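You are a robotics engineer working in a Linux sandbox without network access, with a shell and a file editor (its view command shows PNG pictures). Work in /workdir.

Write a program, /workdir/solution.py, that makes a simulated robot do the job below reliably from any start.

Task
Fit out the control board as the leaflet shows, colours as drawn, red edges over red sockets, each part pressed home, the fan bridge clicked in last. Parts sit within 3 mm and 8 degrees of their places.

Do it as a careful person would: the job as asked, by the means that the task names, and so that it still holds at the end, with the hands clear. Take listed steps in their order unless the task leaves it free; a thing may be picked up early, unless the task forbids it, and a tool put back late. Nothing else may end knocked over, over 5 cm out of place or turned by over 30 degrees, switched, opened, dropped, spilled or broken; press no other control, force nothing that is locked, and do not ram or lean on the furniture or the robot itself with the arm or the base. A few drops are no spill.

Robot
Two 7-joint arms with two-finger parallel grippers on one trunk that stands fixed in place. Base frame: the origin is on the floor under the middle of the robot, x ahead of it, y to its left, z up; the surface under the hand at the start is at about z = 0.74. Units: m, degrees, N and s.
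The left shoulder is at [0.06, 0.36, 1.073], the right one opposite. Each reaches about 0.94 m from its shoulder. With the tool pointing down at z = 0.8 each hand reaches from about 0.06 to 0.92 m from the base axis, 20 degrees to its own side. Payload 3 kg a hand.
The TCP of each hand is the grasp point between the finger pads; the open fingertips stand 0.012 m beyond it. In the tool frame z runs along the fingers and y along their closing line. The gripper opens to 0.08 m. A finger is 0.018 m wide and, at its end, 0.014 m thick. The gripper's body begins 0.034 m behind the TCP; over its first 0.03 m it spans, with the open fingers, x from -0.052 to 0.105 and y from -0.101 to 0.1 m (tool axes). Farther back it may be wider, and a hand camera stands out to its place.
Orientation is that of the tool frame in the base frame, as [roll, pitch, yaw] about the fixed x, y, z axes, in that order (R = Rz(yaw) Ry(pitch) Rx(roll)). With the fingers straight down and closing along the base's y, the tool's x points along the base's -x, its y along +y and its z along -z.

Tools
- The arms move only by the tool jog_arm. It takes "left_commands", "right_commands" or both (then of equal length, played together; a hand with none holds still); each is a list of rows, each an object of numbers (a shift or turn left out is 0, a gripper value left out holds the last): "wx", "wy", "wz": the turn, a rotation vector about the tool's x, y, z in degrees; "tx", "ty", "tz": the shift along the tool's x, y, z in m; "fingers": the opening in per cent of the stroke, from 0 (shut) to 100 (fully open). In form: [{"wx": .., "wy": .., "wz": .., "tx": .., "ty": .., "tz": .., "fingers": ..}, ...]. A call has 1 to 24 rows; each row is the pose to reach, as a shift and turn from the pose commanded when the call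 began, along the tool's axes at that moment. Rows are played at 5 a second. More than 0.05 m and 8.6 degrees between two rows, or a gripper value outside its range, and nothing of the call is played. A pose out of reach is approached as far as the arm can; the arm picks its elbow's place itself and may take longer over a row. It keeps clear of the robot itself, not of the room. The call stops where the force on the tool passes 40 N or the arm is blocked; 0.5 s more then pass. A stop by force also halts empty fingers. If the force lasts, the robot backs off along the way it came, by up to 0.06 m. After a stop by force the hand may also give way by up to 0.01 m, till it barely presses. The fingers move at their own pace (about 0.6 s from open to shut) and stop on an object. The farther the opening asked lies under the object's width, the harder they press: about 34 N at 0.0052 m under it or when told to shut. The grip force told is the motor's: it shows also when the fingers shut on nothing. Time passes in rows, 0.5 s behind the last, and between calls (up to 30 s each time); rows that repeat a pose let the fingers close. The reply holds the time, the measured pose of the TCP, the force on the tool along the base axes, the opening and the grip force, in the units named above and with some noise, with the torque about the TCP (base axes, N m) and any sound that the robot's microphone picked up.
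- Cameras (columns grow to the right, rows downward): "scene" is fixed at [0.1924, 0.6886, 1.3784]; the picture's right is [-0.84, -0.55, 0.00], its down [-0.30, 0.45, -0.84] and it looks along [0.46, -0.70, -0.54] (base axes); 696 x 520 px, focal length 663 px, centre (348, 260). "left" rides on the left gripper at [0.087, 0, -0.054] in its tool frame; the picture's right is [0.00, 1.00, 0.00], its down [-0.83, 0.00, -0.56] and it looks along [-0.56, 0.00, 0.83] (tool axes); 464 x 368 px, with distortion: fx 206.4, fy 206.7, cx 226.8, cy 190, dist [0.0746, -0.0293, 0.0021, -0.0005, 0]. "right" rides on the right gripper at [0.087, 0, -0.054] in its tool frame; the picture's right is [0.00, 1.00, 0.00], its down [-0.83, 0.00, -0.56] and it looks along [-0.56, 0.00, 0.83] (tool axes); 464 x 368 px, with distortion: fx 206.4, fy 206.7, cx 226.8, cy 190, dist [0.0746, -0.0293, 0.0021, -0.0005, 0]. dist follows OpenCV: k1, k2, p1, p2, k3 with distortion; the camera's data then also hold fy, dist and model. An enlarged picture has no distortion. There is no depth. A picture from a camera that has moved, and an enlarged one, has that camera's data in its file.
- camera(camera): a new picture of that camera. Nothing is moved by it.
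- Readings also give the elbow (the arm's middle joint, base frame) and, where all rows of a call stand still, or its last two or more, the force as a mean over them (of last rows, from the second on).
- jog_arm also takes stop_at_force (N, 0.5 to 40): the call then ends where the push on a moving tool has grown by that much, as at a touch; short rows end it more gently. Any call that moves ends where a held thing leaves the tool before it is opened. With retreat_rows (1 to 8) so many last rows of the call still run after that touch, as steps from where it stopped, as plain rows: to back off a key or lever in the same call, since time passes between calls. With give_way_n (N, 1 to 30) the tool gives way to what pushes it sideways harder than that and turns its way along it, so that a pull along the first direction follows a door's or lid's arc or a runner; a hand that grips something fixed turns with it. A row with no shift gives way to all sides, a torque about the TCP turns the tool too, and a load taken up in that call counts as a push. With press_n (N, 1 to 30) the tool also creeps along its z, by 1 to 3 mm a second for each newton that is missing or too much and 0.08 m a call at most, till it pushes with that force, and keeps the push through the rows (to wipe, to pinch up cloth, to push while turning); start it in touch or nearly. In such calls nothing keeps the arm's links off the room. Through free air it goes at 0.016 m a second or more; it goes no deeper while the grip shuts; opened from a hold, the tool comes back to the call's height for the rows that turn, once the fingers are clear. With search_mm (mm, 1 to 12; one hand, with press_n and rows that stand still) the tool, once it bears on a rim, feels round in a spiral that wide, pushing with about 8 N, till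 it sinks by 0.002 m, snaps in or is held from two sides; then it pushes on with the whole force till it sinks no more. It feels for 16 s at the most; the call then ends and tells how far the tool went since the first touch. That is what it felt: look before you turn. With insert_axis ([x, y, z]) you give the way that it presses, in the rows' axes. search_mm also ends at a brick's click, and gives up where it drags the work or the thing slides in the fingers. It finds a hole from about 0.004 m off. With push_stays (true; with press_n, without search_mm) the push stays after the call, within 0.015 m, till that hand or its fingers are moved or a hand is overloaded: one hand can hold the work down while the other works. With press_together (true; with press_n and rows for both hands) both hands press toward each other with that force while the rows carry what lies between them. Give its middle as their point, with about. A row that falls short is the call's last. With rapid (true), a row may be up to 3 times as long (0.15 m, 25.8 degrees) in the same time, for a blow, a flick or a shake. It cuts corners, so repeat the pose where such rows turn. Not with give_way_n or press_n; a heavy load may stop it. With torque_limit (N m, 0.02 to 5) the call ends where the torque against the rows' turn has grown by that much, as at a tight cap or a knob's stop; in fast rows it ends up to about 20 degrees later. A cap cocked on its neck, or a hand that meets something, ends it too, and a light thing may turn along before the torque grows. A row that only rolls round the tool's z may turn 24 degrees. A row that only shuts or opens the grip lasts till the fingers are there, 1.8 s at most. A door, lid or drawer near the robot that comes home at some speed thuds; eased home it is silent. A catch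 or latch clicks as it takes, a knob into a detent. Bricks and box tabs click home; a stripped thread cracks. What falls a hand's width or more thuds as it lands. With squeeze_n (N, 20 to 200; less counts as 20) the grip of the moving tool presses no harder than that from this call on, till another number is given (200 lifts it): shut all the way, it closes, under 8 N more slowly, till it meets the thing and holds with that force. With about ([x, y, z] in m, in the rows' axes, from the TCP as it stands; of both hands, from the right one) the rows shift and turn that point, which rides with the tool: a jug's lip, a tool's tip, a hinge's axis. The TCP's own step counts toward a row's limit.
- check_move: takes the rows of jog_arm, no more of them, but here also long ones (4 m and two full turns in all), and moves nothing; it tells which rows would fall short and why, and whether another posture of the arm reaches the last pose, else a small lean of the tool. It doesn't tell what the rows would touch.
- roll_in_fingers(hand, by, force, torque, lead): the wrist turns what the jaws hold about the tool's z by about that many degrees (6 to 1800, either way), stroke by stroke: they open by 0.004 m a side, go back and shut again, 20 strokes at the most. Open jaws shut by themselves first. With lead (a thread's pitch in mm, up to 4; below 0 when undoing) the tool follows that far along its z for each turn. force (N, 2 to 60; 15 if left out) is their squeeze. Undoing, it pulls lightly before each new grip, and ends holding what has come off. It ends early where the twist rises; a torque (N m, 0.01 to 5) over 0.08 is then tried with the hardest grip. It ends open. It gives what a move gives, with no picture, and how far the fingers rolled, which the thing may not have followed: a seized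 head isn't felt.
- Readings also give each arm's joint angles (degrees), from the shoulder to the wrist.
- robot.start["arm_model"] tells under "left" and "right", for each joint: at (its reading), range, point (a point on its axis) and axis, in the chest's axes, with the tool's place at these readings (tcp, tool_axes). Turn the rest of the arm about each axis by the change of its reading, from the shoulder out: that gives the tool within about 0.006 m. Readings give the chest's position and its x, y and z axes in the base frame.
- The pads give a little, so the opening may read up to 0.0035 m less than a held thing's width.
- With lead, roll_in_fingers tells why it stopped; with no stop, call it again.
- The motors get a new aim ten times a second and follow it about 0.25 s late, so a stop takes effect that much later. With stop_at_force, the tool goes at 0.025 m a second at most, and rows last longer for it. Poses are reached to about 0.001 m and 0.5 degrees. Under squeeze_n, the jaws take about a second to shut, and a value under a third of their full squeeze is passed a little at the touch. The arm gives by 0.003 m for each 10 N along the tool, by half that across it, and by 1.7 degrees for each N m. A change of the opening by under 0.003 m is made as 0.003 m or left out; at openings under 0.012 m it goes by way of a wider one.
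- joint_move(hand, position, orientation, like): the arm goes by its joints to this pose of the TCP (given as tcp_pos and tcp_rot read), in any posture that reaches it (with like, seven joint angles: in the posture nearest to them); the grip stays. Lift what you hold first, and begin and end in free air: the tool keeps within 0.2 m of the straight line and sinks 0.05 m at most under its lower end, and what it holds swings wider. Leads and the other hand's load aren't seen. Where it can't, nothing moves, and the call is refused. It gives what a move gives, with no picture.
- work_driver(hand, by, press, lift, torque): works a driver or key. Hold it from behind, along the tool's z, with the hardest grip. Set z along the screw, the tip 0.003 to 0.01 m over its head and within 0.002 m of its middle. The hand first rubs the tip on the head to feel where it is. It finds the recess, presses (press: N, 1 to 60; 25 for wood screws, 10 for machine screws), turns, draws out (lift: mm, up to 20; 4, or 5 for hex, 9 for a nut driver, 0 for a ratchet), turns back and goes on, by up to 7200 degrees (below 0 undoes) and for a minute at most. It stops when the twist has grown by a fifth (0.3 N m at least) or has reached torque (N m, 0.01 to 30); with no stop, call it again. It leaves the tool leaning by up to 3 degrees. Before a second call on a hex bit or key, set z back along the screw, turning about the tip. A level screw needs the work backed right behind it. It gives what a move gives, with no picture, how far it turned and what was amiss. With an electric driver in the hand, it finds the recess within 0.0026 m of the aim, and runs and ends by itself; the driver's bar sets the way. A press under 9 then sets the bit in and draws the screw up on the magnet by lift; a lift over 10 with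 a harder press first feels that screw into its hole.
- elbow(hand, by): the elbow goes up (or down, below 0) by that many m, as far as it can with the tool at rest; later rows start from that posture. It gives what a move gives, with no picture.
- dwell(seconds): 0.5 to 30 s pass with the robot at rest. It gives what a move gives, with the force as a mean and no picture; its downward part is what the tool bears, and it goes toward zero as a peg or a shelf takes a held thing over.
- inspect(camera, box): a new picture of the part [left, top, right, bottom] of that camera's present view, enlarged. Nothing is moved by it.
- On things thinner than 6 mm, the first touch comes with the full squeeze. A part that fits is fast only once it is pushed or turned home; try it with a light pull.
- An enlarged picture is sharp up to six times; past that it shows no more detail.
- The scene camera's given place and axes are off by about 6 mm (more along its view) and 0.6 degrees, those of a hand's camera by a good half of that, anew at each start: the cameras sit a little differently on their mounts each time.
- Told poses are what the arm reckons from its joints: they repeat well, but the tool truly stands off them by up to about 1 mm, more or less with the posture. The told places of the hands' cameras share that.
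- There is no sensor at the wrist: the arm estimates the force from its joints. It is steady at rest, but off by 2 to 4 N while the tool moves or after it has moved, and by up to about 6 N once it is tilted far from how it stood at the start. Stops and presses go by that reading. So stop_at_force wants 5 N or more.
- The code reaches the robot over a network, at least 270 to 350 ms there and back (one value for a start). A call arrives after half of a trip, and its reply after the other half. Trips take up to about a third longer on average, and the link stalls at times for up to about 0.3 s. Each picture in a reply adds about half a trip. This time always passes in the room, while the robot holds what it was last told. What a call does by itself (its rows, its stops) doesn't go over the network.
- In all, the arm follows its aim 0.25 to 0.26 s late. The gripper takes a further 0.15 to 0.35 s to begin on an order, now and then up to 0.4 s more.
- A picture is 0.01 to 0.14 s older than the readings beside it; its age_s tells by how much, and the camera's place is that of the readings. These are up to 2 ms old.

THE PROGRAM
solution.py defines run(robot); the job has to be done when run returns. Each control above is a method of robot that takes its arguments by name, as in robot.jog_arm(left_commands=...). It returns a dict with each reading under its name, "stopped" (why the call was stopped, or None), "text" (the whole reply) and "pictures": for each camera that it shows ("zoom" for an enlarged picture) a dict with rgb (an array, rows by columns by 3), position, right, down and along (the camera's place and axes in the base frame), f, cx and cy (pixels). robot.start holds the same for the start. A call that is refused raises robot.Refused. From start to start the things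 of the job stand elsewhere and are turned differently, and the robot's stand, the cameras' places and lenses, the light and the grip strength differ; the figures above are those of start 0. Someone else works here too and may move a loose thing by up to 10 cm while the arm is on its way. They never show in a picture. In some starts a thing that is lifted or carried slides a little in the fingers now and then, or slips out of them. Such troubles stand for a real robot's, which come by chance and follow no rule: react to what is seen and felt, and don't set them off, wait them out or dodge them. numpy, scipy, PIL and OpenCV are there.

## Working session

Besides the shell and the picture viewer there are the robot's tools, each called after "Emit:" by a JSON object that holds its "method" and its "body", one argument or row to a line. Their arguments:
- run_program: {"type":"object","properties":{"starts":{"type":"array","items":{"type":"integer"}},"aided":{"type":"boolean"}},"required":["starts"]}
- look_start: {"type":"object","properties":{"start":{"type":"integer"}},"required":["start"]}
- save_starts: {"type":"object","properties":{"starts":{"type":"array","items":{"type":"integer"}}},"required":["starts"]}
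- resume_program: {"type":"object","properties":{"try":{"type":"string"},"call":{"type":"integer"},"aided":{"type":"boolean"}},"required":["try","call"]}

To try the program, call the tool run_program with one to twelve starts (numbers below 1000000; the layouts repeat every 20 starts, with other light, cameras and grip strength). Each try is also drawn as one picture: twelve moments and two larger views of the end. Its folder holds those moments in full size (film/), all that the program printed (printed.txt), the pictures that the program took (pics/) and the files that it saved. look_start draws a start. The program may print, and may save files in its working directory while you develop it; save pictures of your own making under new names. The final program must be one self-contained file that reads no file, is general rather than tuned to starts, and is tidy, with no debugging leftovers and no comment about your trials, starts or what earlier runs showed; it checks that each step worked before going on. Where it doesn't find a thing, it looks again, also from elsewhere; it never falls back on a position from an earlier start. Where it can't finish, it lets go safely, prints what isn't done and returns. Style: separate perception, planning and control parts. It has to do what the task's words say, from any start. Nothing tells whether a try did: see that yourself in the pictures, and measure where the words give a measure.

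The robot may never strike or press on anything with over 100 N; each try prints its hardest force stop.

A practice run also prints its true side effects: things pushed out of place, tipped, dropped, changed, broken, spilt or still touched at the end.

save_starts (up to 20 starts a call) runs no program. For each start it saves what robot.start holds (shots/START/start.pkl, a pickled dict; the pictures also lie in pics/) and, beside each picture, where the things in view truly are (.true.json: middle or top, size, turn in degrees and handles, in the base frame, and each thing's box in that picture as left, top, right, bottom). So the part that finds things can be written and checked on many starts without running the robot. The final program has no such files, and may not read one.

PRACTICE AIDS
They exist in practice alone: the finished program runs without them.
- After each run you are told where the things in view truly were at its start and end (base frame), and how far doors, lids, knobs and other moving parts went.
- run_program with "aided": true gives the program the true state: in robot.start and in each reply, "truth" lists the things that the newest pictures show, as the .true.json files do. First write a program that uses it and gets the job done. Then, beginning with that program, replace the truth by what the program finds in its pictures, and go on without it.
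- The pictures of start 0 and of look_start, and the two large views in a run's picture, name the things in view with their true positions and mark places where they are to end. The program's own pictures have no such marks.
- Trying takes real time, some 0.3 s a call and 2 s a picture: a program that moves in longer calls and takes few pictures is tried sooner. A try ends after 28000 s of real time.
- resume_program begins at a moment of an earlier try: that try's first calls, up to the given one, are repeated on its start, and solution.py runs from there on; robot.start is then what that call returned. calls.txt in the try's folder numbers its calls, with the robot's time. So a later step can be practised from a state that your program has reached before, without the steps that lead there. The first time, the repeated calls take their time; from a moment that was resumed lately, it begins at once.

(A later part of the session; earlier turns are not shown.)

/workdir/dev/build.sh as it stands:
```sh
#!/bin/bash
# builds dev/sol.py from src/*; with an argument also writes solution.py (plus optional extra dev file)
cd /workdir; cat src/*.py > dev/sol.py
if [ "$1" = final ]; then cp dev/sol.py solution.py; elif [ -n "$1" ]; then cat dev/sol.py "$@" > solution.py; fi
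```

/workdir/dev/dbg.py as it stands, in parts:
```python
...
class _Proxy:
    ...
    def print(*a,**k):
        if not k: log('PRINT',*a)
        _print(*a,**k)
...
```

```bash
cd /workdir; cat src/54_fitter.py
```

```text
# ======================================================================================
# Control: picking up, handing over and seating
# ======================================================================================

LAST_LOOK = 0.035
TOUCH = 9
EASED = 3


class Fitter(Scout):
    def measure_load(self, hand):
        """Sees how the part really sits between the fingers."""
        load, expected = self.body.loads[hand], self.body.held(hand)
        middle = apply(expected, load.kind.shape.centre)
        view = self.eyes.look(hand, None if load.kind is BRIDGE else middle, 0.05, self.scene.things())
        tool = self.body.tool(hand)
        match = self.eyes.in_hand(load.kind, view, tool, tool @ inverse(load.grip.tool))
        if match is None:
            self.body.set_fingers(hand, 0)
            self.check_load(hand)
            raise Trouble(f"the {load.kind.name} does not show between the fingers")
        load.grip = Grip(inverse(match.frame) @ tool, load.grip.width)

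    def close_on(self, hand, kind, frame, grip):
        """Goes down round a part, feeling for anything in the way, and takes hold of it."""
        body, start = self.body, self.body.tool(hand)
        if body.jog(hand, frame @ grip.tool, stop_at_force=TOUCH):
            body.set_fingers(hand, 0)
            if grip.width * 0.4 < body.width(hand) < grip.opening - MM:
                body.loads[hand] = Load(kind, Grip(inverse(frame) @ body.tool(hand), grip.width), body.width(hand))
                return
            body.set_fingers(hand, grip.opening)
        body.jog(hand, backed(start, LAST_LOOK))
        self.planner.failed.append(frame @ grip.tool)
        raise Trouble(f"the {hand} hand got no hold of the {kind.name}")

    def approach(self, part, stance, opening, away):
        """Brings a hand close to a loose part, and gives the part's pose as it shows from there."""
        body, hand, kind = self.body, stance.hand, part.kind
        self.go_alone(hand, stance.hover)
        body.jog(hand, backed(stance.tool, away), opening)
        view = self.eyes.look(hand, None if kind is BRIDGE else part.middle, 0.06, self.scene.things(part))
        match = self.eyes.confirm(kind, view, part.frame, np.array([1.5, 1.5, 0.5]) * MM, 1.5)
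        self.scene.loose.remove(part)
        self.unsure = True
        if match is None:
            body.jog(hand, backed(stance.tool, HOVER))
            raise Trouble(f"the {kind.name} is no longer where it was")
        return match.frame

    def find_again(self, kind, point):
        part = self.examine(point, [kind])
        self.unsure = part is None
        if part:
            self.scene.loose.append(part)

    def slide(self, part, push):
        """Pushes a part out of a tight place with the shut fingers."""
        body, hand = self.body, push.stance.hand
        frame = self.approach(part, push.stance, 0, HOVER)
        start = shifted(push.stance.tool, (apply(frame, part.shape.centre) - part.middle) * [1, 1, 0])
        self.planner.failed.append(push.stance.tool)
        body.jog(hand, backed(start, 0.025))
        if body.jog(hand, start, stop_at_force=TOUCH):
            body.jog(hand, shifted(start, push.shift), pace=0.005, stop_at_force=TOUCH)
            body.jog(hand, shifted(body.tool(hand), -4 * MM * unit(push.shift)))
        gone = (body.tool(hand) - start)[:3, 3] * [1, 1, 0]
        body.jog(hand, backed(body.tool(hand), HOVER), pace=0.015)
        self.find_again(part.kind, part.middle + gone)

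    def lift_off(self, hand, holder):
        """Lifts a part a little; where it is stuck in its holder, sets it down again and says no."""
        body, start = self.body, self.body.tool(hand)

        def look():
            view = self.eyes.look(hand, body.held(hand)[:3, 3], 0.07)
            view.block(body.loads[hand].kind.shape, body.held(hand))
            return view

        before = holder and look()
        lifted = body.jog(hand, shifted(start, 0.018 * UP), pace=0.004)
        self.check_load(hand)
        if holder and (not lifted or came_along(holder, before, look())):
            body.jog(hand, start, pace=0.003, stop_at_force=TOUCH)
            return False
        return True

    def work_loose(self, hand, helper):
        """Rocks a stuck part under a light pull while the other hand holds its holder down."""
        body, other, bottom = self.body, helper.hand, self.body.held(hand)[2, 3]
        body.set_fingers(other, 0)
        self.travel(other, helper.hover)
        body.jog(other, backed(helper.tool, 0.015))
        body.jog(other, helper.tool, stop_at_force=TOUCH)
        body.jog(other, shifted(body.tool(other), -8 * MM * UP), pace=0.002, stop_at_force=TOUCH)
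        body.jog(other, shifted(body.tool(other), -7 * MM * UP), pace=0.002)
        for _ in range(20):
            lift = np.clip(0.4 * (11 - body.pull(hand)), 0, 4) * MM
            if not body.rock(hand, lift) or (body.held(hand)[2, 3] > bottom + 0.01 and body.pull(hand) < 5):
                break
        body.jog(other, backed(body.tool(other), HOVER), pace=0.01)

    def pick_up(self, part, pick):
        body, hand, kind = self.body, pick.stance.hand, part.kind
        frame = self.approach(part, pick.stance, pick.grip.opening, LAST_LOOK)
        body.jog(hand, backed(frame @ pick.grip.tool, 0.022))
        self.close_on(hand, kind, frame, pick.grip)
        self.unsure, holder = False, self.scene.holder_of(part_at(kind, frame))
        if pick.helper:
            self.attempt(self.work_loose, hand, pick.helper)
            self.attempt(self.rest, OTHER[hand])
        if not self.lift_off(hand, holder):
            self.planner.stuck.append(part.middle)
            self.planner.failed.append(pick.stance.tool)
            self.let_go(hand, pick.grip.opening)
            self.find_again(kind, part.middle)
            raise Trouble(f"the {kind.name} is stuck in its holder")
        body.jog(hand, shifted(body.tool(hand), 0.022 * UP), pace=0.012)
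        self.check_load(hand)
        self.measure_load(hand)

    def pass_over(self, meeting):
        body, giver, taker, top = self.body, meeting.giver.hand, meeting.taker.hand, meeting.top
        load = body.loads[giver]
        self.go_alone(giver, meeting.giver.posture)
        planned = body.held(giver)
        self.measure_load(giver)
        if not alike(body.held(giver), planned, 3 * MM, 6):
            raise Trouble(f"the {load.kind.name} has shifted in the fingers")
        body.set_fingers(taker, top.opening)
        self.travel(taker, meeting.taker.hover)
        body.jog(taker, backed(body.held(giver) @ top.tool, LAST_LOOK))
        self.check_load(giver)
        view = self.eyes.look(taker, apply(body.held(giver), load.kind.shape.centre), 0.055, self.scene.things())
        match = self.eyes.in_hand(load.kind, view, body.tool(giver), body.held(giver), own=False)
        if match is None or not alike(match.frame, body.held(giver), 9 * MM, 8):
            body.jog(taker, backed(body.tool(taker), LAST_LOOK))
            self.planner.failed.append(meeting.taker.tool)
            self.rest(taker)
            self.measure_load(giver)
            raise Trouble(f"the {load.kind.name} did not sit in the {giver} hand as expected")
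        body.jog(taker, backed(match.frame @ top.tool, 0.022))
        self.close_on(taker, load.kind, match.frame, top)
        self.let_go(giver, load.grip.opening)
        self.check_load(taker)
        self.rest(giver)
        self.measure_load(taker)

    def put_down(self, hand, stance):
        body, load = self.body, self.body.loads[hand]
        if stance is None:
            raise Trouble(f"no place to put the {load.kind.name} down")
        self.planner.failed.append(stance.tool)
        self.go_alone(hand, stance.hover)
        body.jog(hand, shifted(stance.tool, 0.012 * UP), pace=0.02)
        self.check_load(hand)
        body.jog(hand, shifted(stance.tool, -0.5 * MM * UP), pace=0.002, stop_at_force=6)
        middle = apply(body.held(hand), load.kind.shape.centre)
        self.let_go(hand, load.grip.opening + 6 * MM)
        self.find_again(load.kind, middle)

    def let_go(self, hand, opening):
        self.body.release(hand, opening)
        self.body.jog(hand, backed(self.body.tool(hand), HOVER), pace=0.015)

    def sits(self, hand, kind, seat):
        """Whether a look from where the hand is shows the part in its place."""
        middle = apply(seat, kind.shape.centre)
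        view = self.eyes.look(hand, None if kind is BRIDGE else middle, 0.06, self.scene.things())
        match = self.eyes.confirm(kind, view, seat, np.array([0.7, 0.7, 1.5]) * MM, 2)
        return match is not None and alike(match.frame, seat, 4.5 * MM, 7)

    def seat(self, stance, socket):
        """Sets the held part into its socket and presses it home."""
        body, hand = self.body, stance.hand
        load = body.loads[hand]
        kind, depth = load.kind, -load.kind.shape.low[2]
        self.go_alone(hand, stance.hover)
        body.jog(hand, shifted(stance.tool, (depth + 0.014) * UP), pace=0.02)
        self.check_load(hand)
        self.measure_load(hand)
        view = self.eyes.look(hand, None, None, self.scene.seated)
        view.block(kind.shape, body.held(hand))
        board = self.eyes.fit_board(view)
        as_seen = np.eye(4) if board is None else board @ inverse(self.scene.board.frame)
        seat = as_seen @ min(self.planner.seats(kind, socket), key=lambda seat: angle_of(inverse(seat) @ body.held(hand)))
        if angle_of(inverse(seat) @ body.held(hand)) > 12:
            body.jog(hand, shifted(body.tool(hand), 0.04 * UP), pace=0.02)
            raise Trouble(f"the {kind.name} has turned in the fingers")
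        above = shifted(seat @ load.grip.tool, (depth + 0.004) * UP)
        body.jog(hand, above, pace=0.01)
        self.check_load(hand)
        clicked = body.press(hand, 25 if load.tries == 1 else 30, search_mm=3)
        if clicked or distance(body.held(hand)[:3, 3], seat[:3, 3]) < 3 * MM:
            clicked |= body.press(hand, 25 if clicked else 30)
            body.press(hand, EASED)
        if not clicked:
            body.jog(hand, shifted(body.tool(hand), (depth + 0.006) * UP), pace=0.003)
            body.jog(hand, shifted(above, 0.04 * UP), pace=0.02)
            self.check_load(hand)
            self.measure_load(hand)
            raise Trouble(f"the {kind.name} did not click home")
        self.let_go(hand, load.grip.opening - 2 * MM)
        if not self.sits(hand, kind, seat):
            for posture, _ in self.planner.viewpoints(hand, seat[:3, 3], [(yaw, 0, 0.2) for yaw in (0, 50, -50)]):
                self.travel(hand, posture)
                self.open_wide(hand)
                if self.sits(hand, kind, seat):
                    break
            else:
                self.unsure = True
                raise Trouble(f"the {kind.name} clicked, but does not show in its place")
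        self.scene.seated.append(part_at(kind, inverse(as_seen) @ seat))

    def fetch(self, kind, socket):
        """Picks up the part of this kind that lies best, or first slides one to where it can be picked up."""
        if self.unsure:
            self.survey()
        parts, ways = [part for part in self.scene.loose if part.kind is kind], []
        for plan, action in ((self.planner.pick, self.pick_up), (self.planner.push, self.slide)):
            if all(way.merit < -1.9 for _, _, way in ways):
                ways += [(action, part, way) for part in parts if (way := plan(part, socket))]
        if not ways:
            self.unsure = True
            raise Trouble(f"no {kind.name} is within reach")
        action, part, way = max(ways, key=lambda entry: entry[2].merit)
        action(part, way)

    def advance(self, kind, socket):
        """Does the next thing that brings a part of this kind toward its socket."""
        hand = next((hand for hand in HANDS if self.body.loads[hand]), None)
        if hand is None:
            return self.fetch(kind, socket)
        load = self.body.loads[hand]
        load.tries += 1
        if load.tries <= 4:
            stance = self.planner.seating(hand, kind, load.grip, socket)
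            if stance:
                return self.seat(stance, socket)
            meeting = self.planner.handover(hand, kind, load.grip, socket)
            if meeting:
                return self.pass_over(meeting)
        return self.put_down(hand, self.planner.putting_down(hand, load, self.body.held(hand)[:3, 3], socket))

    @staticmethod
    def attempt(action, *arguments):
        """Whether the action went through."""
        try:
            action(*arguments)
        except Trouble as trouble:
            print(f"Trouble: {trouble}.")
            return False
        return True

    def fit(self, kind, socket):
        """Carries out one step of the leaflet."""
        done, troubles = len(self.scene.seated), 0
        for _ in range(45):
            troubles += not self.attempt(self.advance, kind, socket)
            if len(self.scene.seated) > done:
                return
            if troubles == 14:
                break
        raise Trouble(f"the {kind.name} could not be fitted")

    def withdraw(self):
        """Lays down what is still held, and takes both hands away from the work."""
        for hand, load in self.body.loads.items():
            if load:
                stances = self.planner.lay_downs(hand, load, self.body.held(hand)[:3, 3])
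                self.attempt(self.put_down, hand, next(stances, None))
        for hand in HANDS:
            self.attempt(self.rest, hand)


# ======================================================================================
# The job
# ======================================================================================

def run(robot):
    fitter = Fitter(robot)
    try:
        fitter.find_board()
        for hand in HANDS:
            fitter.calibrate(hand)
        for kind, socket in zip(STEPS, fitter.read_board()):
            fitter.fit(kind, socket)
    except Trouble as trouble:
        print(f"Stopped: {trouble}")
    fitter.withdraw()
    undone = [kind.name for kind in STEPS[len(fitter.scene.seated):]]
    print(f"Not fitted: {', '.join(undone)}" if undone else "All parts are fitted.")
```

```bash
cd /workdir; dev/build.sh final; grep -n "open(\|truth\|pickle\|imwrite" solution.py | head; python -c "import ast;ast.parse(open('solution.py').read())"; cp solution.py dev/final_v1.py
```

```text
(no output)
```

Emit:
{"method": "run_program", "body": {
  "starts": [200,201,202,203,204,205,206,207,208,209,210,211]
}}

```text
start 200: the program ran to its end; ended at 1384 s after 642 calls; force stops 0; side effects: none; picture: runs/036_start200/film.png
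truly, at the start (base frame, m): stepper driver middle [0.81, 0.308, 0.749], turned 140.0 degrees; terminal plug middle [0.711, 0.244, 0.751], turned 55.0 degrees; relay middle [0.71, 0.125, 0.762], turned -131.0 degrees; stepper driver middle [0.508, 0.162, 0.749], turned -142.0 degrees; terminal plug middle [0.538, -0.042, 0.747], turned -77.0 degrees; stepper driver middle [0.587, 0.025, 0.749], turned -85.0 degrees; blade fuse middle [0.57, -0.216, 0.756], turned -86.0 degrees; stepper driver middle [0.738, -0.17, 0.752], turned -94.0 degrees; firmware stick middle [0.578, -0.319, 0.766], turned -86.0 degrees; radio module middle [0.674, -0.393, 0.75], turned -67.0 degrees; blade fuse middle [0.63, -0.263, 0.756], turned -86.0 degrees; fan bridge middle [0.808, -0.375, 0.763], turned -89.0 degrees; parts holder middle [0.665, 0.168, 0.746], turned -88.0 degrees; parts holder middle [0.602, -0.265, 0.748], turned -86.0 degrees; leaflet middle [0.889, -0.022, 0.873], turned -95.0 degrees
truly, at the end (base frame, m): stepper driver middle [0.725, -0.066, 0.771], turned -90.0 degrees; terminal plug middle [0.633, -0.012, 0.77], turned -90.0 degrees; relay middle [0.683, 0.012, 0.775], turned 90.0 degrees; stepper driver middle [0.725, -0.002, 0.771], turned -91.0 degrees; terminal plug middle [0.632, 0.026, 0.77], turned -90.0 degrees; stepper driver middle [0.725, -0.034, 0.771], turned -90.0 degrees; blade fuse middle [0.636, -0.091, 0.77], turned -90.0 degrees; stepper driver middle [0.725, -0.098, 0.771], turned -90.0 degrees; firmware stick middle [0.655, -0.131, 0.781], turned -90.0 degrees; radio module middle [0.681, -0.09, 0.769], turned -90.0 degrees; blade fuse middle [0.636, -0.053, 0.77], turned -90.0 degrees; fan bridge middle [0.725, -0.05, 0.781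], turned -90.0 degrees; parts holder middle [0.602, -0.265, 0.748], turned -86.0 degrees
Trouble: the blue stepper driver has shifted in the fingers.
Trouble: the relay is stuck in its holder.
Trouble: the terminal plug has shifted in the fingers.
All parts are fitted.

start 201: the program ran to its end; ended at 1208 s after 576 calls; force stops 0; side effects: none; picture: runs/036_start201/film.png
truly, at the start (base frame, m): stepper driver middle [0.334, 0.055, 0.749], turned 124.0 degrees; terminal plug middle [0.618, 0.159, 0.747], turned -36.0 degrees; relay middle [0.689, 0.341, 0.748], turned 33.0 degrees; stepper driver middle [0.475, 0.177, 0.753], turned 169.0 degrees; terminal plug middle [0.417, -0.044, 0.747], turned -38.0 degrees; stepper driver middle [0.641, 0.104, 0.749], turned -106.0 degrees; blade fuse middle [0.369, -0.25, 0.756], turned -67.0 degrees; stepper driver middle [0.409, -0.136, 0.749], turned -156.0 degrees; firmware stick middle [0.411, -0.345, 0.766], turned -67.0 degrees; radio module middle [0.46, -0.338, 0.754], turned -67.0 degrees; blade fuse middle [0.441, -0.275, 0.756], turned -67.0 degrees; fan bridge middle [0.746, -0.241, 0.763], turned 159.0 degrees; leaflet middle [0.779, 0.061, 0.873], turned -89.0 degrees; parts holder middle [0.416, -0.286, 0.748], turned -67.0 degrees; parts holder middle [0.503, 0.202, 0.746], turned -94.0 degrees
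truly, at the end (base frame, m): stepper driver middle [0.575, -0.066, 0.771], turned -90.0 degrees; terminal plug middle [0.483, -0.012, 0.77], turned -90.0 degrees; relay middle [0.533, 0.012, 0.775], turned 90.0 degrees; stepper driver middle [0.575, -0.034, 0.771], turned -90.0 degrees; terminal plug middle [0.483, 0.026, 0.77], turned -90.0 degrees; stepper driver middle [0.575, -0.098, 0.771], turned -90.0 degrees; blade fuse middle [0.486, -0.092, 0.77], turned -91.0 degrees; stepper driver middle [0.575, -0.002, 0.771], turned -90.0 degrees; firmware stick middle [0.505, -0.131, 0.78], turned -90.0 degrees; radio module middle [0.531, -0.09, 0.769], turned -90.0 degrees; blade fuse middle [0.486, -0.053, 0.77], turned -90.0 degrees; fan bridge middle [0.575, -0.05, 0.781], turned -90.0 degrees; parts holder middle [0.416, -0.286, 0.748], turned -66.0 degrees; parts holder middle [0.503, 0.202, 0.746], turned -94.0 degrees
Trouble: the blue stepper driver has shifted in the fingers.
Trouble: the gold stepper driver did not click home.
Trouble: the terminal plug has shifted in the fingers.
Trouble: the yellow fuse did not click home.
All parts are fitted.

start 202: the program ran to its end; ended at 1202 s after 580 calls; force stops 0; side effects: none; picture: runs/036_start202/film.png
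truly, at the start (base frame, m): stepper driver middle [0.475, 0.074, 0.749], turned -102.0 degrees; terminal plug middle [0.718, 0.179, 0.747], turned -19.0 degrees; relay middle [0.472, -0.133, 0.748], turned 44.0 degrees; stepper driver middle [0.738, 0.039, 0.749], turned -114.0 degrees; terminal plug middle [0.765, 0.158, 0.747], turned 42.0 degrees; stepper driver middle [0.762, -0.161, 0.749], turned -42.0 degrees; blade fuse middle [0.55, -0.359, 0.756], turned -118.0 degrees; stepper driver middle [0.565, -0.474, 0.753], turned 130.0 degrees; firmware stick middle [0.501, -0.451, 0.766], turned -118.0 degrees; radio module middle [0.604, -0.029, 0.753], turned -132.0 degrees; blade fuse middle [0.575, -0.431, 0.756], turned -118.0 degrees; fan bridge middle [0.762, -0.451, 0.763], turned 81.0 degrees; parts holder middle [0.615, 0.085, 0.746], turned -90.0 degrees; parts holder middle [0.551, -0.418, 0.748], turned -118.0 degrees; leaflet middle [0.903, -0.117, 0.873], turned -87.0 degrees
truly, at the end (base frame, m): stepper driver middle [0.675, -0.166, 0.771], turned -90.0 degrees; terminal plug middle [0.583, -0.074, 0.77], turned -90.0 degrees; relay middle [0.633, -0.088, 0.775], turned 90.0 degrees; stepper driver middle [0.675, -0.198, 0.771], turned -90.0 degrees; terminal plug middle [0.583, -0.112, 0.77], turned -90.0 degrees; stepper driver middle [0.675, -0.134, 0.771], turned -89.0 degrees; blade fuse middle [0.586, -0.192, 0.77], turned -90.0 degrees; stepper driver middle [0.675, -0.102, 0.771], turned -90.0 degrees; firmware stick middle [0.605, -0.231, 0.781], turned -90.0 degrees; radio module middle [0.631, -0.19, 0.769], turned -90.0 degrees; blade fuse middle [0.586, -0.154, 0.77], turned -90.0 degrees; fan bridge middle [0.675, -0.15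, 0.781], turned 90.0 degrees; parts holder middle [0.551, -0.418, 0.748], turned -118.0 degrees
Trouble: the terminal plug slipped out of the fingers.
All parts are fitted.

start 203: the program ran to its end; ended at 1107 s after 542 calls; force stops 0; side effects: none; picture: runs/036_start203/film.png
truly, at the start (base frame, m): stepper driver middle [0.72, -0.076, 0.752], turned 0.0 degrees; terminal plug middle [0.482, -0.118, 0.747], turned 91.0 degrees; relay middle [0.468, -0.074, 0.748], turned 85.0 degrees; stepper driver middle [0.745, 0.242, 0.749], turned -51.0 degrees; terminal plug middle [0.746, 0.06, 0.747], turned 68.0 degrees; stepper driver middle [0.468, -0.025, 0.749], turned 62.0 degrees; blade fuse middle [0.583, -0.283, 0.756], turned -96.0 degrees; stepper driver middle [0.49, -0.377, 0.749], turned -49.0 degrees; firmware stick middle [0.573, -0.386, 0.766], turned -96.0 degrees; radio module middle [0.583, -0.46, 0.75], turned 64.0 degrees; blade fuse middle [0.634, -0.34, 0.756], turned -96.0 degrees; fan bridge middle [0.727, -0.413, 0.763], turned 82.0 degrees; parts holder middle [0.606, -0.337, 0.748], turned -96.0 degrees; parts holder middle [0.615, 0.185, 0.746], turned -90.0 degrees; leaflet middle [0.886, 0.039, 0.873], turned -89.0 degrees
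truly, at the end (base frame, m): stepper driver middle [0.675, -0.066, 0.771], turned -90.0 degrees; terminal plug middle [0.583, 0.026, 0.77], turned -90.0 degrees; relay middle [0.633, 0.012, 0.775], turned 90.0 degrees; stepper driver middle [0.675, -0.034, 0.771], turned -90.0 degrees; terminal plug middle [0.583, -0.012, 0.77], turned -90.0 degrees; stepper driver middle [0.675, -0.098, 0.771], turned -90.0 degrees; blade fuse middle [0.586, -0.092, 0.77], turned -89.0 degrees; stepper driver middle [0.675, -0.002, 0.771], turned -90.0 degrees; firmware stick middle [0.605, -0.131, 0.78], turned -90.0 degrees; radio module middle [0.631, -0.09, 0.769], turned -90.0 degrees; blade fuse middle [0.586, -0.053, 0.77], turned -90.0 degrees; fan bridge middle [0.675, -0.05, 0.781], turned 90.0 degrees; parts holder middle [0.606, -0.337, 0.748], turned -96.0 degrees; parts holder middle [0.615, 0.185, 0.746], turned -90.0 degrees; folded teal t-shirt middle [0.643, 0.638, 0.769], turned -89.0 degrees
Trouble: the relay did not click home.
All parts are fitted.

start 204: the program ran to its end; ended at 1057 s after 505 calls; force stops 0; side effects: none; picture: runs/036_start204/film.png
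truly, at the start (base frame, m): stepper driver middle [0.369, 0.056, 0.749], turned -60.0 degrees; terminal plug middle [0.373, -0.151, 0.747], turned -54.0 degrees; relay middle [0.29, -0.156, 0.748], turned -21.0 degrees; stepper driver middle [0.317, 0.094, 0.749], turned 5.0 degrees; terminal plug middle [0.465, 0.082, 0.747], turned -140.0 degrees; stepper driver middle [0.344, 0.287, 0.749], turned 101.0 degrees; blade fuse middle [0.333, -0.25, 0.756], turned -80.0 degrees; stepper driver middle [0.274, -0.075, 0.749], turned -155.0 degrees; firmware stick middle [0.351, -0.352, 0.766], turned -80.0 degrees; radio module middle [0.376, -0.067, 0.75], turned 114.0 degrees; blade fuse middle [0.397, -0.291, 0.756], turned -80.0 degrees; fan bridge middle [0.496, -0.304, 0.763], turned -94.0 degrees; parts holder middle [0.465, 0.185, 0.746], turned -90.0 degrees; parts holder middle [0.369, -0.296, 0.748], turned -80.0 degrees; leaflet middle [0.714, -0.104, 0.873], turned -90.0 degrees
truly, at the end (base frame, m): stepper driver middle [0.525, -0.066, 0.771], turned -90.0 degrees; terminal plug middle [0.433, 0.026, 0.77], turned -90.0 degrees; relay middle [0.483, 0.012, 0.775], turned 90.0 degrees; stepper driver middle [0.525, -0.002, 0.771], turned -90.0 degrees; terminal plug middle [0.433, -0.012, 0.77], turned -90.0 degrees; stepper driver middle [0.525, -0.098, 0.771], turned -90.0 degrees; blade fuse middle [0.436, -0.092, 0.77], turned -89.0 degrees; stepper driver middle [0.525, -0.034, 0.771], turned -90.0 degrees; firmware stick middle [0.455, -0.131, 0.781], turned -90.0 degrees; radio module middle [0.481, -0.09, 0.769], turned -90.0 degrees; blade fuse middle [0.436, -0.054, 0.77], turned -90.0 degrees; fan bridge middle [0.525, -0.05, 0.781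], turned -90.0 degrees; parts holder middle [0.369, -0.296, 0.748], turned -80.0 degrees; folded teal t-shirt middle [0.493, 0.638, 0.769], turned -89.0 degrees; parts holder middle [0.465, 0.185, 0.746], turned -90.0 degrees; folded teal t-shirt middle [0.5, 0.641, 0.749], turned -91.0 degrees
All parts are fitted.

start 205: the program ran to its end; ended at 1290 s after 612 calls; force stops 0; side effects: none; picture: runs/036_start205/film.png
truly, at the start (base frame, m): stepper driver middle [0.442, 0.191, 0.749], turned 51.0 degrees; terminal plug middle [0.751, 0.216, 0.747], turned 9.0 degrees; relay middle [0.67, 0.294, 0.748], turned -7.0 degrees; stepper driver middle [0.509, 0.071, 0.751], turned 90.0 degrees; terminal plug middle [0.445, 0.135, 0.747], turned 81.0 degrees; stepper driver middle [0.449, 0.313, 0.749], turned 159.0 degrees; blade fuse middle [0.46, -0.192, 0.756], turned -115.0 degrees; stepper driver middle [0.387, 0.035, 0.749], turned 143.0 degrees; firmware stick middle [0.416, -0.286, 0.766], turned -115.0 degrees; radio module middle [0.681, -0.025, 0.75], turned -78.0 degrees; blade fuse middle [0.489, -0.262, 0.756], turned -115.0 degrees; fan bridge middle [0.683, -0.35, 0.763], turned 140.0 degrees; parts holder middle [0.463, -0.251, 0.748], turned -115.0 degrees; parts holder middle [0.565, 0.185, 0.746], turned -90.0 degrees
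truly, at the end (base frame, m): stepper driver middle [0.625, -0.066, 0.771], turned -91.0 degrees; terminal plug middle [0.533, 0.026, 0.77], turned -90.0 degrees; relay middle [0.583, 0.012, 0.775], turned 90.0 degrees; stepper driver middle [0.625, -0.002, 0.771], turned -90.0 degrees; terminal plug middle [0.533, -0.012, 0.77], turned -90.0 degrees; stepper driver middle [0.625, -0.098, 0.771], turned -90.0 degrees; blade fuse middle [0.536, -0.091, 0.77], turned -90.0 degrees; stepper driver middle [0.625, -0.034, 0.771], turned -90.0 degrees; firmware stick middle [0.555, -0.131, 0.78], turned -90.0 degrees; radio module middle [0.581, -0.09, 0.769], turned -90.0 degrees; blade fuse middle [0.536, -0.054, 0.77], turned -89.0 degrees; fan bridge middle [0.625, -0.05, 0.781], turned 90.0 degrees; parts holder middle [0.464, -0.251, 0.748], turned -115.0 degrees; parts holder middle [0.565, 0.185, 0.746], turned -90.0 degrees; folded teal t-shirt middle [0.593, 0.638, 0.769], turned -89.0 degrees; folded teal t-shirt middle [0.6, 0.641, 0.749], turned -91.0 degrees
Trouble: the blue stepper driver has shifted in the fingers.
Trouble: the terminal plug has shifted in the fingers.
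Trouble: the fan bridge slipped out of the fingers.
Trouble: no free way for the right hand.
Trouble: no free way for the right hand.
Trouble: no free way for the right hand.
Trouble: no free way for the right hand.
Trouble: the fan bridge slipped out of the fingers.
All parts are fitted.

start 206: the program ran to its end; ended at 1200 s after 575 calls; force stops 0; side effects: none; picture: runs/036_start206/film.png
truly, at the start (base frame, m): stepper driver middle [0.588, 0.158, 0.751], turned 91.0 degrees; terminal plug middle [0.653, 0.048, 0.747], turned -28.0 degrees; relay middle [0.436, -0.15, 0.748], turned 91.0 degrees; stepper driver middle [0.655, 0.162, 0.749], turned 24.0 degrees; terminal plug middle [0.467, -0.103, 0.747], turned -126.0 degrees; stepper driver middle [0.681, -0.126, 0.749], turned -120.0 degrees; blade fuse middle [0.492, -0.354, 0.756], turned -94.0 degrees; stepper driver middle [0.417, -0.242, 0.749], turned -38.0 degrees; firmware stick middle [0.485, -0.458, 0.766], turned -94.0 degrees; radio module middle [0.399, -0.403, 0.75], turned -128.0 degrees; blade fuse middle [0.544, -0.41, 0.756], turned -94.0 degrees; fan bridge middle [0.645, -0.435, 0.763], turned -100.0 degrees; parts holder middle [0.516, -0.408, 0.748], turned -94.0 degrees; parts holder middle [0.533, 0.069, 0.746], turned -89.0 degrees; leaflet middle [0.859, -0.097, 0.873], turned -105.0 degrees
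truly, at the end (base frame, m): stepper driver middle [0.625, -0.166, 0.771], turned -90.0 degrees; terminal plug middle [0.533, -0.074, 0.77], turned -90.0 degrees; relay middle [0.583, -0.088, 0.775], turned 90.0 degrees; stepper driver middle [0.625, -0.102, 0.771], turned -90.0 degrees; terminal plug middle [0.533, -0.112, 0.77], turned -90.0 degrees; stepper driver middle [0.625, -0.198, 0.771], turned -91.0 degrees; blade fuse middle [0.536, -0.192, 0.77], turned -89.0 degrees; stepper driver middle [0.625, -0.134, 0.771], turned -90.0 degrees; firmware stick middle [0.555, -0.231, 0.781], turned -90.0 degrees; radio module middle [0.581, -0.19, 0.769], turned -90.0 degrees; blade fuse middle [0.536, -0.154, 0.77], turned -89.0 degrees; fan bridge middle [0.625, -0.15, 0.781], turned -90.0 degrees; parts holder middle [0.516, -0.408, 0.748], turned -94.0 degrees; folded teal t-shirt middle [0.594, 0.538, 0.769], turned -89.0 degrees; folded teal t-shirt middle [0.601, 0.541, 0.749], turned -91.0 degrees
Trouble: the blue stepper driver slipped out of the fingers.
Trouble: the gold stepper driver has shifted in the fingers.
All parts are fitted.

start 207: the program ran to its end; ended at 1225 s after 612 calls; force stops 0; side effects: none; picture: runs/036_start207/film.png
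truly, at the start (base frame, m): stepper driver middle [0.527, 0.196, 0.749], turned -75.0 degrees; terminal plug middle [0.384, -0.222, 0.747], turned -173.0 degrees; relay middle [0.325, -0.187, 0.748], turned -135.0 degrees; stepper driver middle [0.351, -0.092, 0.749], turned 167.0 degrees; terminal plug middle [0.604, 0.111, 0.747], turned -56.0 degrees; stepper driver middle [0.351, -0.023, 0.749], turned -101.0 degrees; blade fuse middle [0.387, -0.333, 0.756], turned -90.0 degrees; stepper driver middle [0.476, -0.47, 0.749], turned 5.0 degrees; firmware stick middle [0.387, -0.437, 0.766], turned -90.0 degrees; radio module middle [0.342, -0.258, 0.75], turned 104.0 degrees; blade fuse middle [0.443, -0.385, 0.756], turned -90.0 degrees; fan bridge middle [0.541, -0.352, 0.763], turned 82.0 degrees; parts holder middle [0.415, -0.385, 0.748], turned -90.0 degrees; parts holder middle [0.465, 0.085, 0.746], turned -90.0 degrees; leaflet middle [0.743, -0.172, 0.873], turned -77.0 degrees
truly, at the end (base frame, m): stepper driver middle [0.525, -0.166, 0.771], turned -90.0 degrees; terminal plug middle [0.433, -0.074, 0.77], turned -90.0 degrees; relay middle [0.483, -0.088, 0.775], turned 90.0 degrees; stepper driver middle [0.525, -0.198, 0.771], turned -90.0 degrees; terminal plug middle [0.433, -0.112, 0.77], turned -90.0 degrees; stepper driver middle [0.525, -0.102, 0.771], turned -90.0 degrees; blade fuse middle [0.436, -0.192, 0.77], turned -90.0 degrees; stepper driver middle [0.525, -0.134, 0.771], turned -90.0 degrees; firmware stick middle [0.455, -0.231, 0.78], turned -90.0 degrees; radio module middle [0.481, -0.19, 0.769], turned -90.0 degrees; blade fuse middle [0.436, -0.154, 0.77], turned -90.0 degrees; fan bridge middle [0.525, -0.15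, 0.781], turned 90.0 degrees; parts holder middle [0.415, -0.385, 0.748], turned -90.0 degrees; folded teal t-shirt middle [0.493, 0.538, 0.769], turned -89.0 degrees; folded teal t-shirt middle [0.5, 0.541, 0.749], turned -91.0 degrees; parts holder middle [0.465, 0.085, 0.746], turned -90.0 degrees
Trouble: the blue stepper driver slipped out of the fingers.
Trouble: the radio module slipped out of the fingers.
Trouble: the radio module has shifted in the fingers.
Trouble: the terminal plug did not click home.
All parts are fitted.

start 208: the program ran to its end; ended at 1100 s after 562 calls; force stops 0; side effects: none; picture: runs/036_start208/film.png
truly, at the start (base frame, m): stepper driver middle [0.385, 0.13, 0.749], turned 4.0 degrees; terminal plug middle [0.658, 0.157, 0.747], turned -19.0 degrees; relay middle [0.443, -0.015, 0.748], turned 160.0 degrees; stepper driver middle [0.473, 0.04, 0.749], turned 10.0 degrees; terminal plug middle [0.709, 0.257, 0.747], turned -177.0 degrees; stepper driver middle [0.462, 0.164, 0.749], turned 150.0 degrees; blade fuse middle [0.401, -0.211, 0.756], turned -75.0 degrees; stepper driver middle [0.567, -0.478, 0.749], turned 165.0 degrees; firmware stick middle [0.428, -0.312, 0.766], turned -75.0 degrees; radio module middle [0.436, -0.13, 0.75], turned 163.0 degrees; blade fuse middle [0.468, -0.247, 0.756], turned -75.0 degrees; fan bridge middle [0.692, -0.382, 0.763], turned 2.0 degrees; parts holder middle [0.565, 0.185, 0.746], turned -90.0 degrees; parts holder middle [0.441, -0.255, 0.748], turned -75.0 degrees; leaflet middle [0.805, -0.06, 0.873], turned -83.0 degrees
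truly, at the end (base frame, m): stepper driver middle [0.625, -0.066, 0.771], turned -90.0 degrees; terminal plug middle [0.533, -0.012, 0.77], turned -90.0 degrees; relay middle [0.583, 0.012, 0.775], turned 90.0 degrees; stepper driver middle [0.625, -0.034, 0.771], turned -90.0 degrees; terminal plug middle [0.533, 0.026, 0.77], turned -90.0 degrees; stepper driver middle [0.625, -0.098, 0.771], turned -90.0 degrees; blade fuse middle [0.536, -0.092, 0.77], turned -90.0 degrees; stepper driver middle [0.625, -0.002, 0.771], turned -90.0 degrees; firmware stick middle [0.555, -0.131, 0.78], turned -90.0 degrees; radio module middle [0.581, -0.09, 0.769], turned -90.0 degrees; blade fuse middle [0.536, -0.054, 0.77], turned -90.0 degrees; fan bridge middle [0.625, -0.05, 0.781], turned 90.0 degrees; parts holder middle [0.441, -0.255, 0.748], turned -75.0 degrees; parts holder middle [0.565, 0.185, 0.746], turned -90.0 degrees; folded teal t-shirt middle [0.594, 0.638, 0.769], turned -89.0 degrees; folded teal t-shirt middle [0.601, 0.641, 0.749], turned -91.0 degrees
Trouble: the gold stepper driver has shifted in the fingers.
Trouble: the terminal plug slipped out of the fingers.
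All parts are fitted.

start 209: the program ran to its end; ended at 1063 s after 526 calls; force stops 0; side effects: none; picture: runs/036_start209/film.png
truly, at the start (base frame, m): stepper driver middle [0.767, 0.101, 0.749], turned 51.0 degrees; terminal plug middle [0.609, 0.098, 0.749], turned 85.0 degrees; relay middle [0.507, -0.144, 0.748], turned 92.0 degrees; stepper driver middle [0.481, 0.21, 0.749], turned 147.0 degrees; terminal plug middle [0.667, 0.205, 0.751], turned 70.0 degrees; stepper driver middle [0.548, -0.03, 0.749], turned -166.0 degrees; blade fuse middle [0.63, -0.283, 0.756], turned -90.0 degrees; stepper driver middle [0.684, -0.211, 0.749], turned -52.0 degrees; firmware stick middle [0.63, -0.387, 0.766], turned -90.0 degrees; radio module middle [0.696, 0.121, 0.75], turned 160.0 degrees; blade fuse middle [0.686, -0.336, 0.756], turned -90.0 degrees; fan bridge middle [0.846, -0.269, 0.763], turned -1.0 degrees; parts holder middle [0.658, -0.335, 0.748], turned -90.0 degrees; parts holder middle [0.605, 0.187, 0.746], turned -101.0 degrees
truly, at the end (base frame, m): stepper driver middle [0.725, -0.066, 0.771], turned -90.0 degrees; terminal plug middle [0.633, -0.012, 0.77], turned -90.0 degrees; relay middle [0.683, 0.012, 0.775], turned 90.0 degrees; stepper driver middle [0.725, -0.098, 0.771], turned -90.0 degrees; terminal plug middle [0.633, 0.026, 0.77], turned -90.0 degrees; stepper driver middle [0.725, -0.034, 0.771], turned -90.0 degrees; blade fuse middle [0.636, -0.091, 0.77], turned -89.0 degrees; stepper driver middle [0.725, -0.002, 0.771], turned -90.0 degrees; firmware stick middle [0.655, -0.131, 0.78], turned -90.0 degrees; radio module middle [0.681, -0.09, 0.769], turned -89.0 degrees;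 blade fuse middle [0.636, -0.054, 0.77], turned -89.0 degrees; fan bridge middle [0.725, -0.05, 0.781], turned 90.0 degrees; parts holder middle [0.658, -0.336, 0.748], turned -90.0 degrees; parts holder middle [0.605, 0.187, 0.746], turned -100.0 degrees
All parts are fitted.

start 210: the program ran to its end; ended at 1143 s after 543 calls; force stops 0; side effects: none; picture: runs/036_start210/film.png
truly, at the start (base frame, m): stepper driver middle [0.705, 0.16, 0.749], turned 5.0 degrees; terminal plug middle [0.548, 0.234, 0.747], turned -22.0 degrees; relay middle [0.551, 0.174, 0.752], turned 148.0 degrees; stepper driver middle [0.401, 0.014, 0.749], turned -106.0 degrees; terminal plug middle [0.454, 0.006, 0.747], turned 105.0 degrees; stepper driver middle [0.458, 0.198, 0.749], turned -144.0 degrees; blade fuse middle [0.42, -0.289, 0.756], turned -73.0 degrees; stepper driver middle [0.451, -0.196, 0.749], turned -148.0 degrees; firmware stick middle [0.45, -0.389, 0.766], turned -73.0 degrees; radio module middle [0.436, -0.138, 0.75], turned 13.0 degrees; blade fuse middle [0.489, -0.323, 0.756], turned -73.0 degrees; fan bridge middle [0.675, -0.465, 0.763], turned 123.0 degrees; parts holder middle [0.552, 0.115, 0.746], turned -90.0 degrees; parts holder middle [0.462, -0.331, 0.748], turned -73.0 degrees; leaflet middle [0.823, -0.1, 0.873], turned -90.0 degrees
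truly, at the end (base frame, m): stepper driver middle [0.625, -0.116, 0.771], turned -90.0 degrees; terminal plug middle [0.533, -0.024, 0.77], turned -89.0 degrees; relay middle [0.583, -0.038, 0.775], turned -90.0 degrees; stepper driver middle [0.625, -0.084, 0.771], turned -90.0 degrees; terminal plug middle [0.533, -0.062, 0.77], turned -90.0 degrees; stepper driver middle [0.625, -0.148, 0.771], turned -90.0 degrees; blade fuse middle [0.536, -0.141, 0.77], turned -90.0 degrees; stepper driver middle [0.625, -0.052, 0.771], turned -90.0 degrees; firmware stick middle [0.555, -0.181, 0.78], turned -90.0 degrees; radio module middle [0.581, -0.14, 0.769], turned -90.0 degrees; blade fuse middle [0.536, -0.104, 0.77], turned -90.0 degrees; fan bridge middle [0.625, -0.1, 0.781], turned -90.0 degrees; parts holder middle [0.462, -0.331, 0.748], turned -73.0 degrees; parts holder middle [0.552, 0.115, 0.746], turned -90.0 degrees
Trouble: the blue stepper driver slipped out of the fingers.
Trouble: the blue stepper driver has shifted in the fingers.
Trouble: the relay has shifted in the fingers.
All parts are fitted.

start 211: the program ran to its end; ended at 1179 s after 589 calls; force stops 0; side effects: none; picture: runs/036_start211/film.png
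truly, at the start (base frame, m): stepper driver middle [0.523, -0.046, 0.749], turned -61.0 degrees; terminal plug middle [0.458, 0.047, 0.747], turned -138.0 degrees; relay middle [0.735, -0.004, 0.748], turned 178.0 degrees; stepper driver middle [0.592, 0.158, 0.753], turned 137.0 degrees; terminal plug middle [0.495, 0.147, 0.747], turned -142.0 degrees; stepper driver middle [0.657, 0.111, 0.749], turned -27.0 degrees; blade fuse middle [0.487, -0.199, 0.756], turned -112.0 degrees; stepper driver middle [0.636, -0.437, 0.749], turned -35.0 degrees; firmware stick middle [0.448, -0.295, 0.766], turned -112.0 degrees; radio module middle [0.488, -0.088, 0.75], turned -154.0 degrees; blade fuse middle [0.52, -0.268, 0.756], turned -112.0 degrees; fan bridge middle [0.656, -0.28, 0.763], turned -100.0 degrees; parts holder middle [0.636, 0.232, 0.746], turned -87.0 degrees; parts holder middle [0.494, -0.257, 0.748], turned -112.0 degrees
truly, at the end (base frame, m): stepper driver middle [0.675, -0.066, 0.771], turned -89.0 degrees; terminal plug middle [0.583, 0.026, 0.77], turned -90.0 degrees; relay middle [0.633, 0.012, 0.775], turned 90.0 degrees; stepper driver middle [0.675, -0.098, 0.771], turned -90.0 degrees; terminal plug middle [0.583, -0.012, 0.77], turned -90.0 degrees; stepper driver middle [0.675, -0.034, 0.771], turned -91.0 degrees; blade fuse middle [0.586, -0.092, 0.77], turned -90.0 degrees; stepper driver middle [0.675, -0.002, 0.771], turned -90.0 degrees; firmware stick middle [0.605, -0.131, 0.78], turned -90.0 degrees; radio module middle [0.631, -0.09, 0.769], turned -90.0 degrees; blade fuse middle [0.586, -0.053, 0.77], turned -90.0 degrees; fan bridge middle [0.675, -0.05, 0.781], turned -90.0 degrees; parts holder middle [0.494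, -0.258, 0.748], turned -112.0 degrees; parts holder middle [0.635, 0.232, 0.746], turned -87.0 degrees
Trouble: the blue stepper driver has shifted in the fingers.
Trouble: the gold stepper driver slipped out of the fingers.
Trouble: the gold stepper driver slipped out of the fingers.
Trouble: the gold stepper driver has shifted in the fingers.
Trouble: the relay has shifted in the fingers.
All parts are fitted.
```

```bash
cd /workdir; ls runs/036_start210 runs/036_start210/film; ls runs/036_start210/pics | wc -l; ls runs/036_start210/pics | tail -5; python -c "
from PIL import Image
print(Image.open('runs/036_start210/film.png').size)"
```

```text
runs/036_start210:
calls.txt
film
film.png
pics
printed.txt
solution.py

runs/036_start210/film:
00_0s.png
01_35s.png
02_75s.png
03_124s.png
04_186s.png
05_258s.png
06_360s.png
07_502s.png
08_721s.png
09_844s.png
10_989s.png
11_1143s.png
298
590_right.png
591_right.json
591_right.png
598_right.json
598_right.png
(1280, 1000)
```

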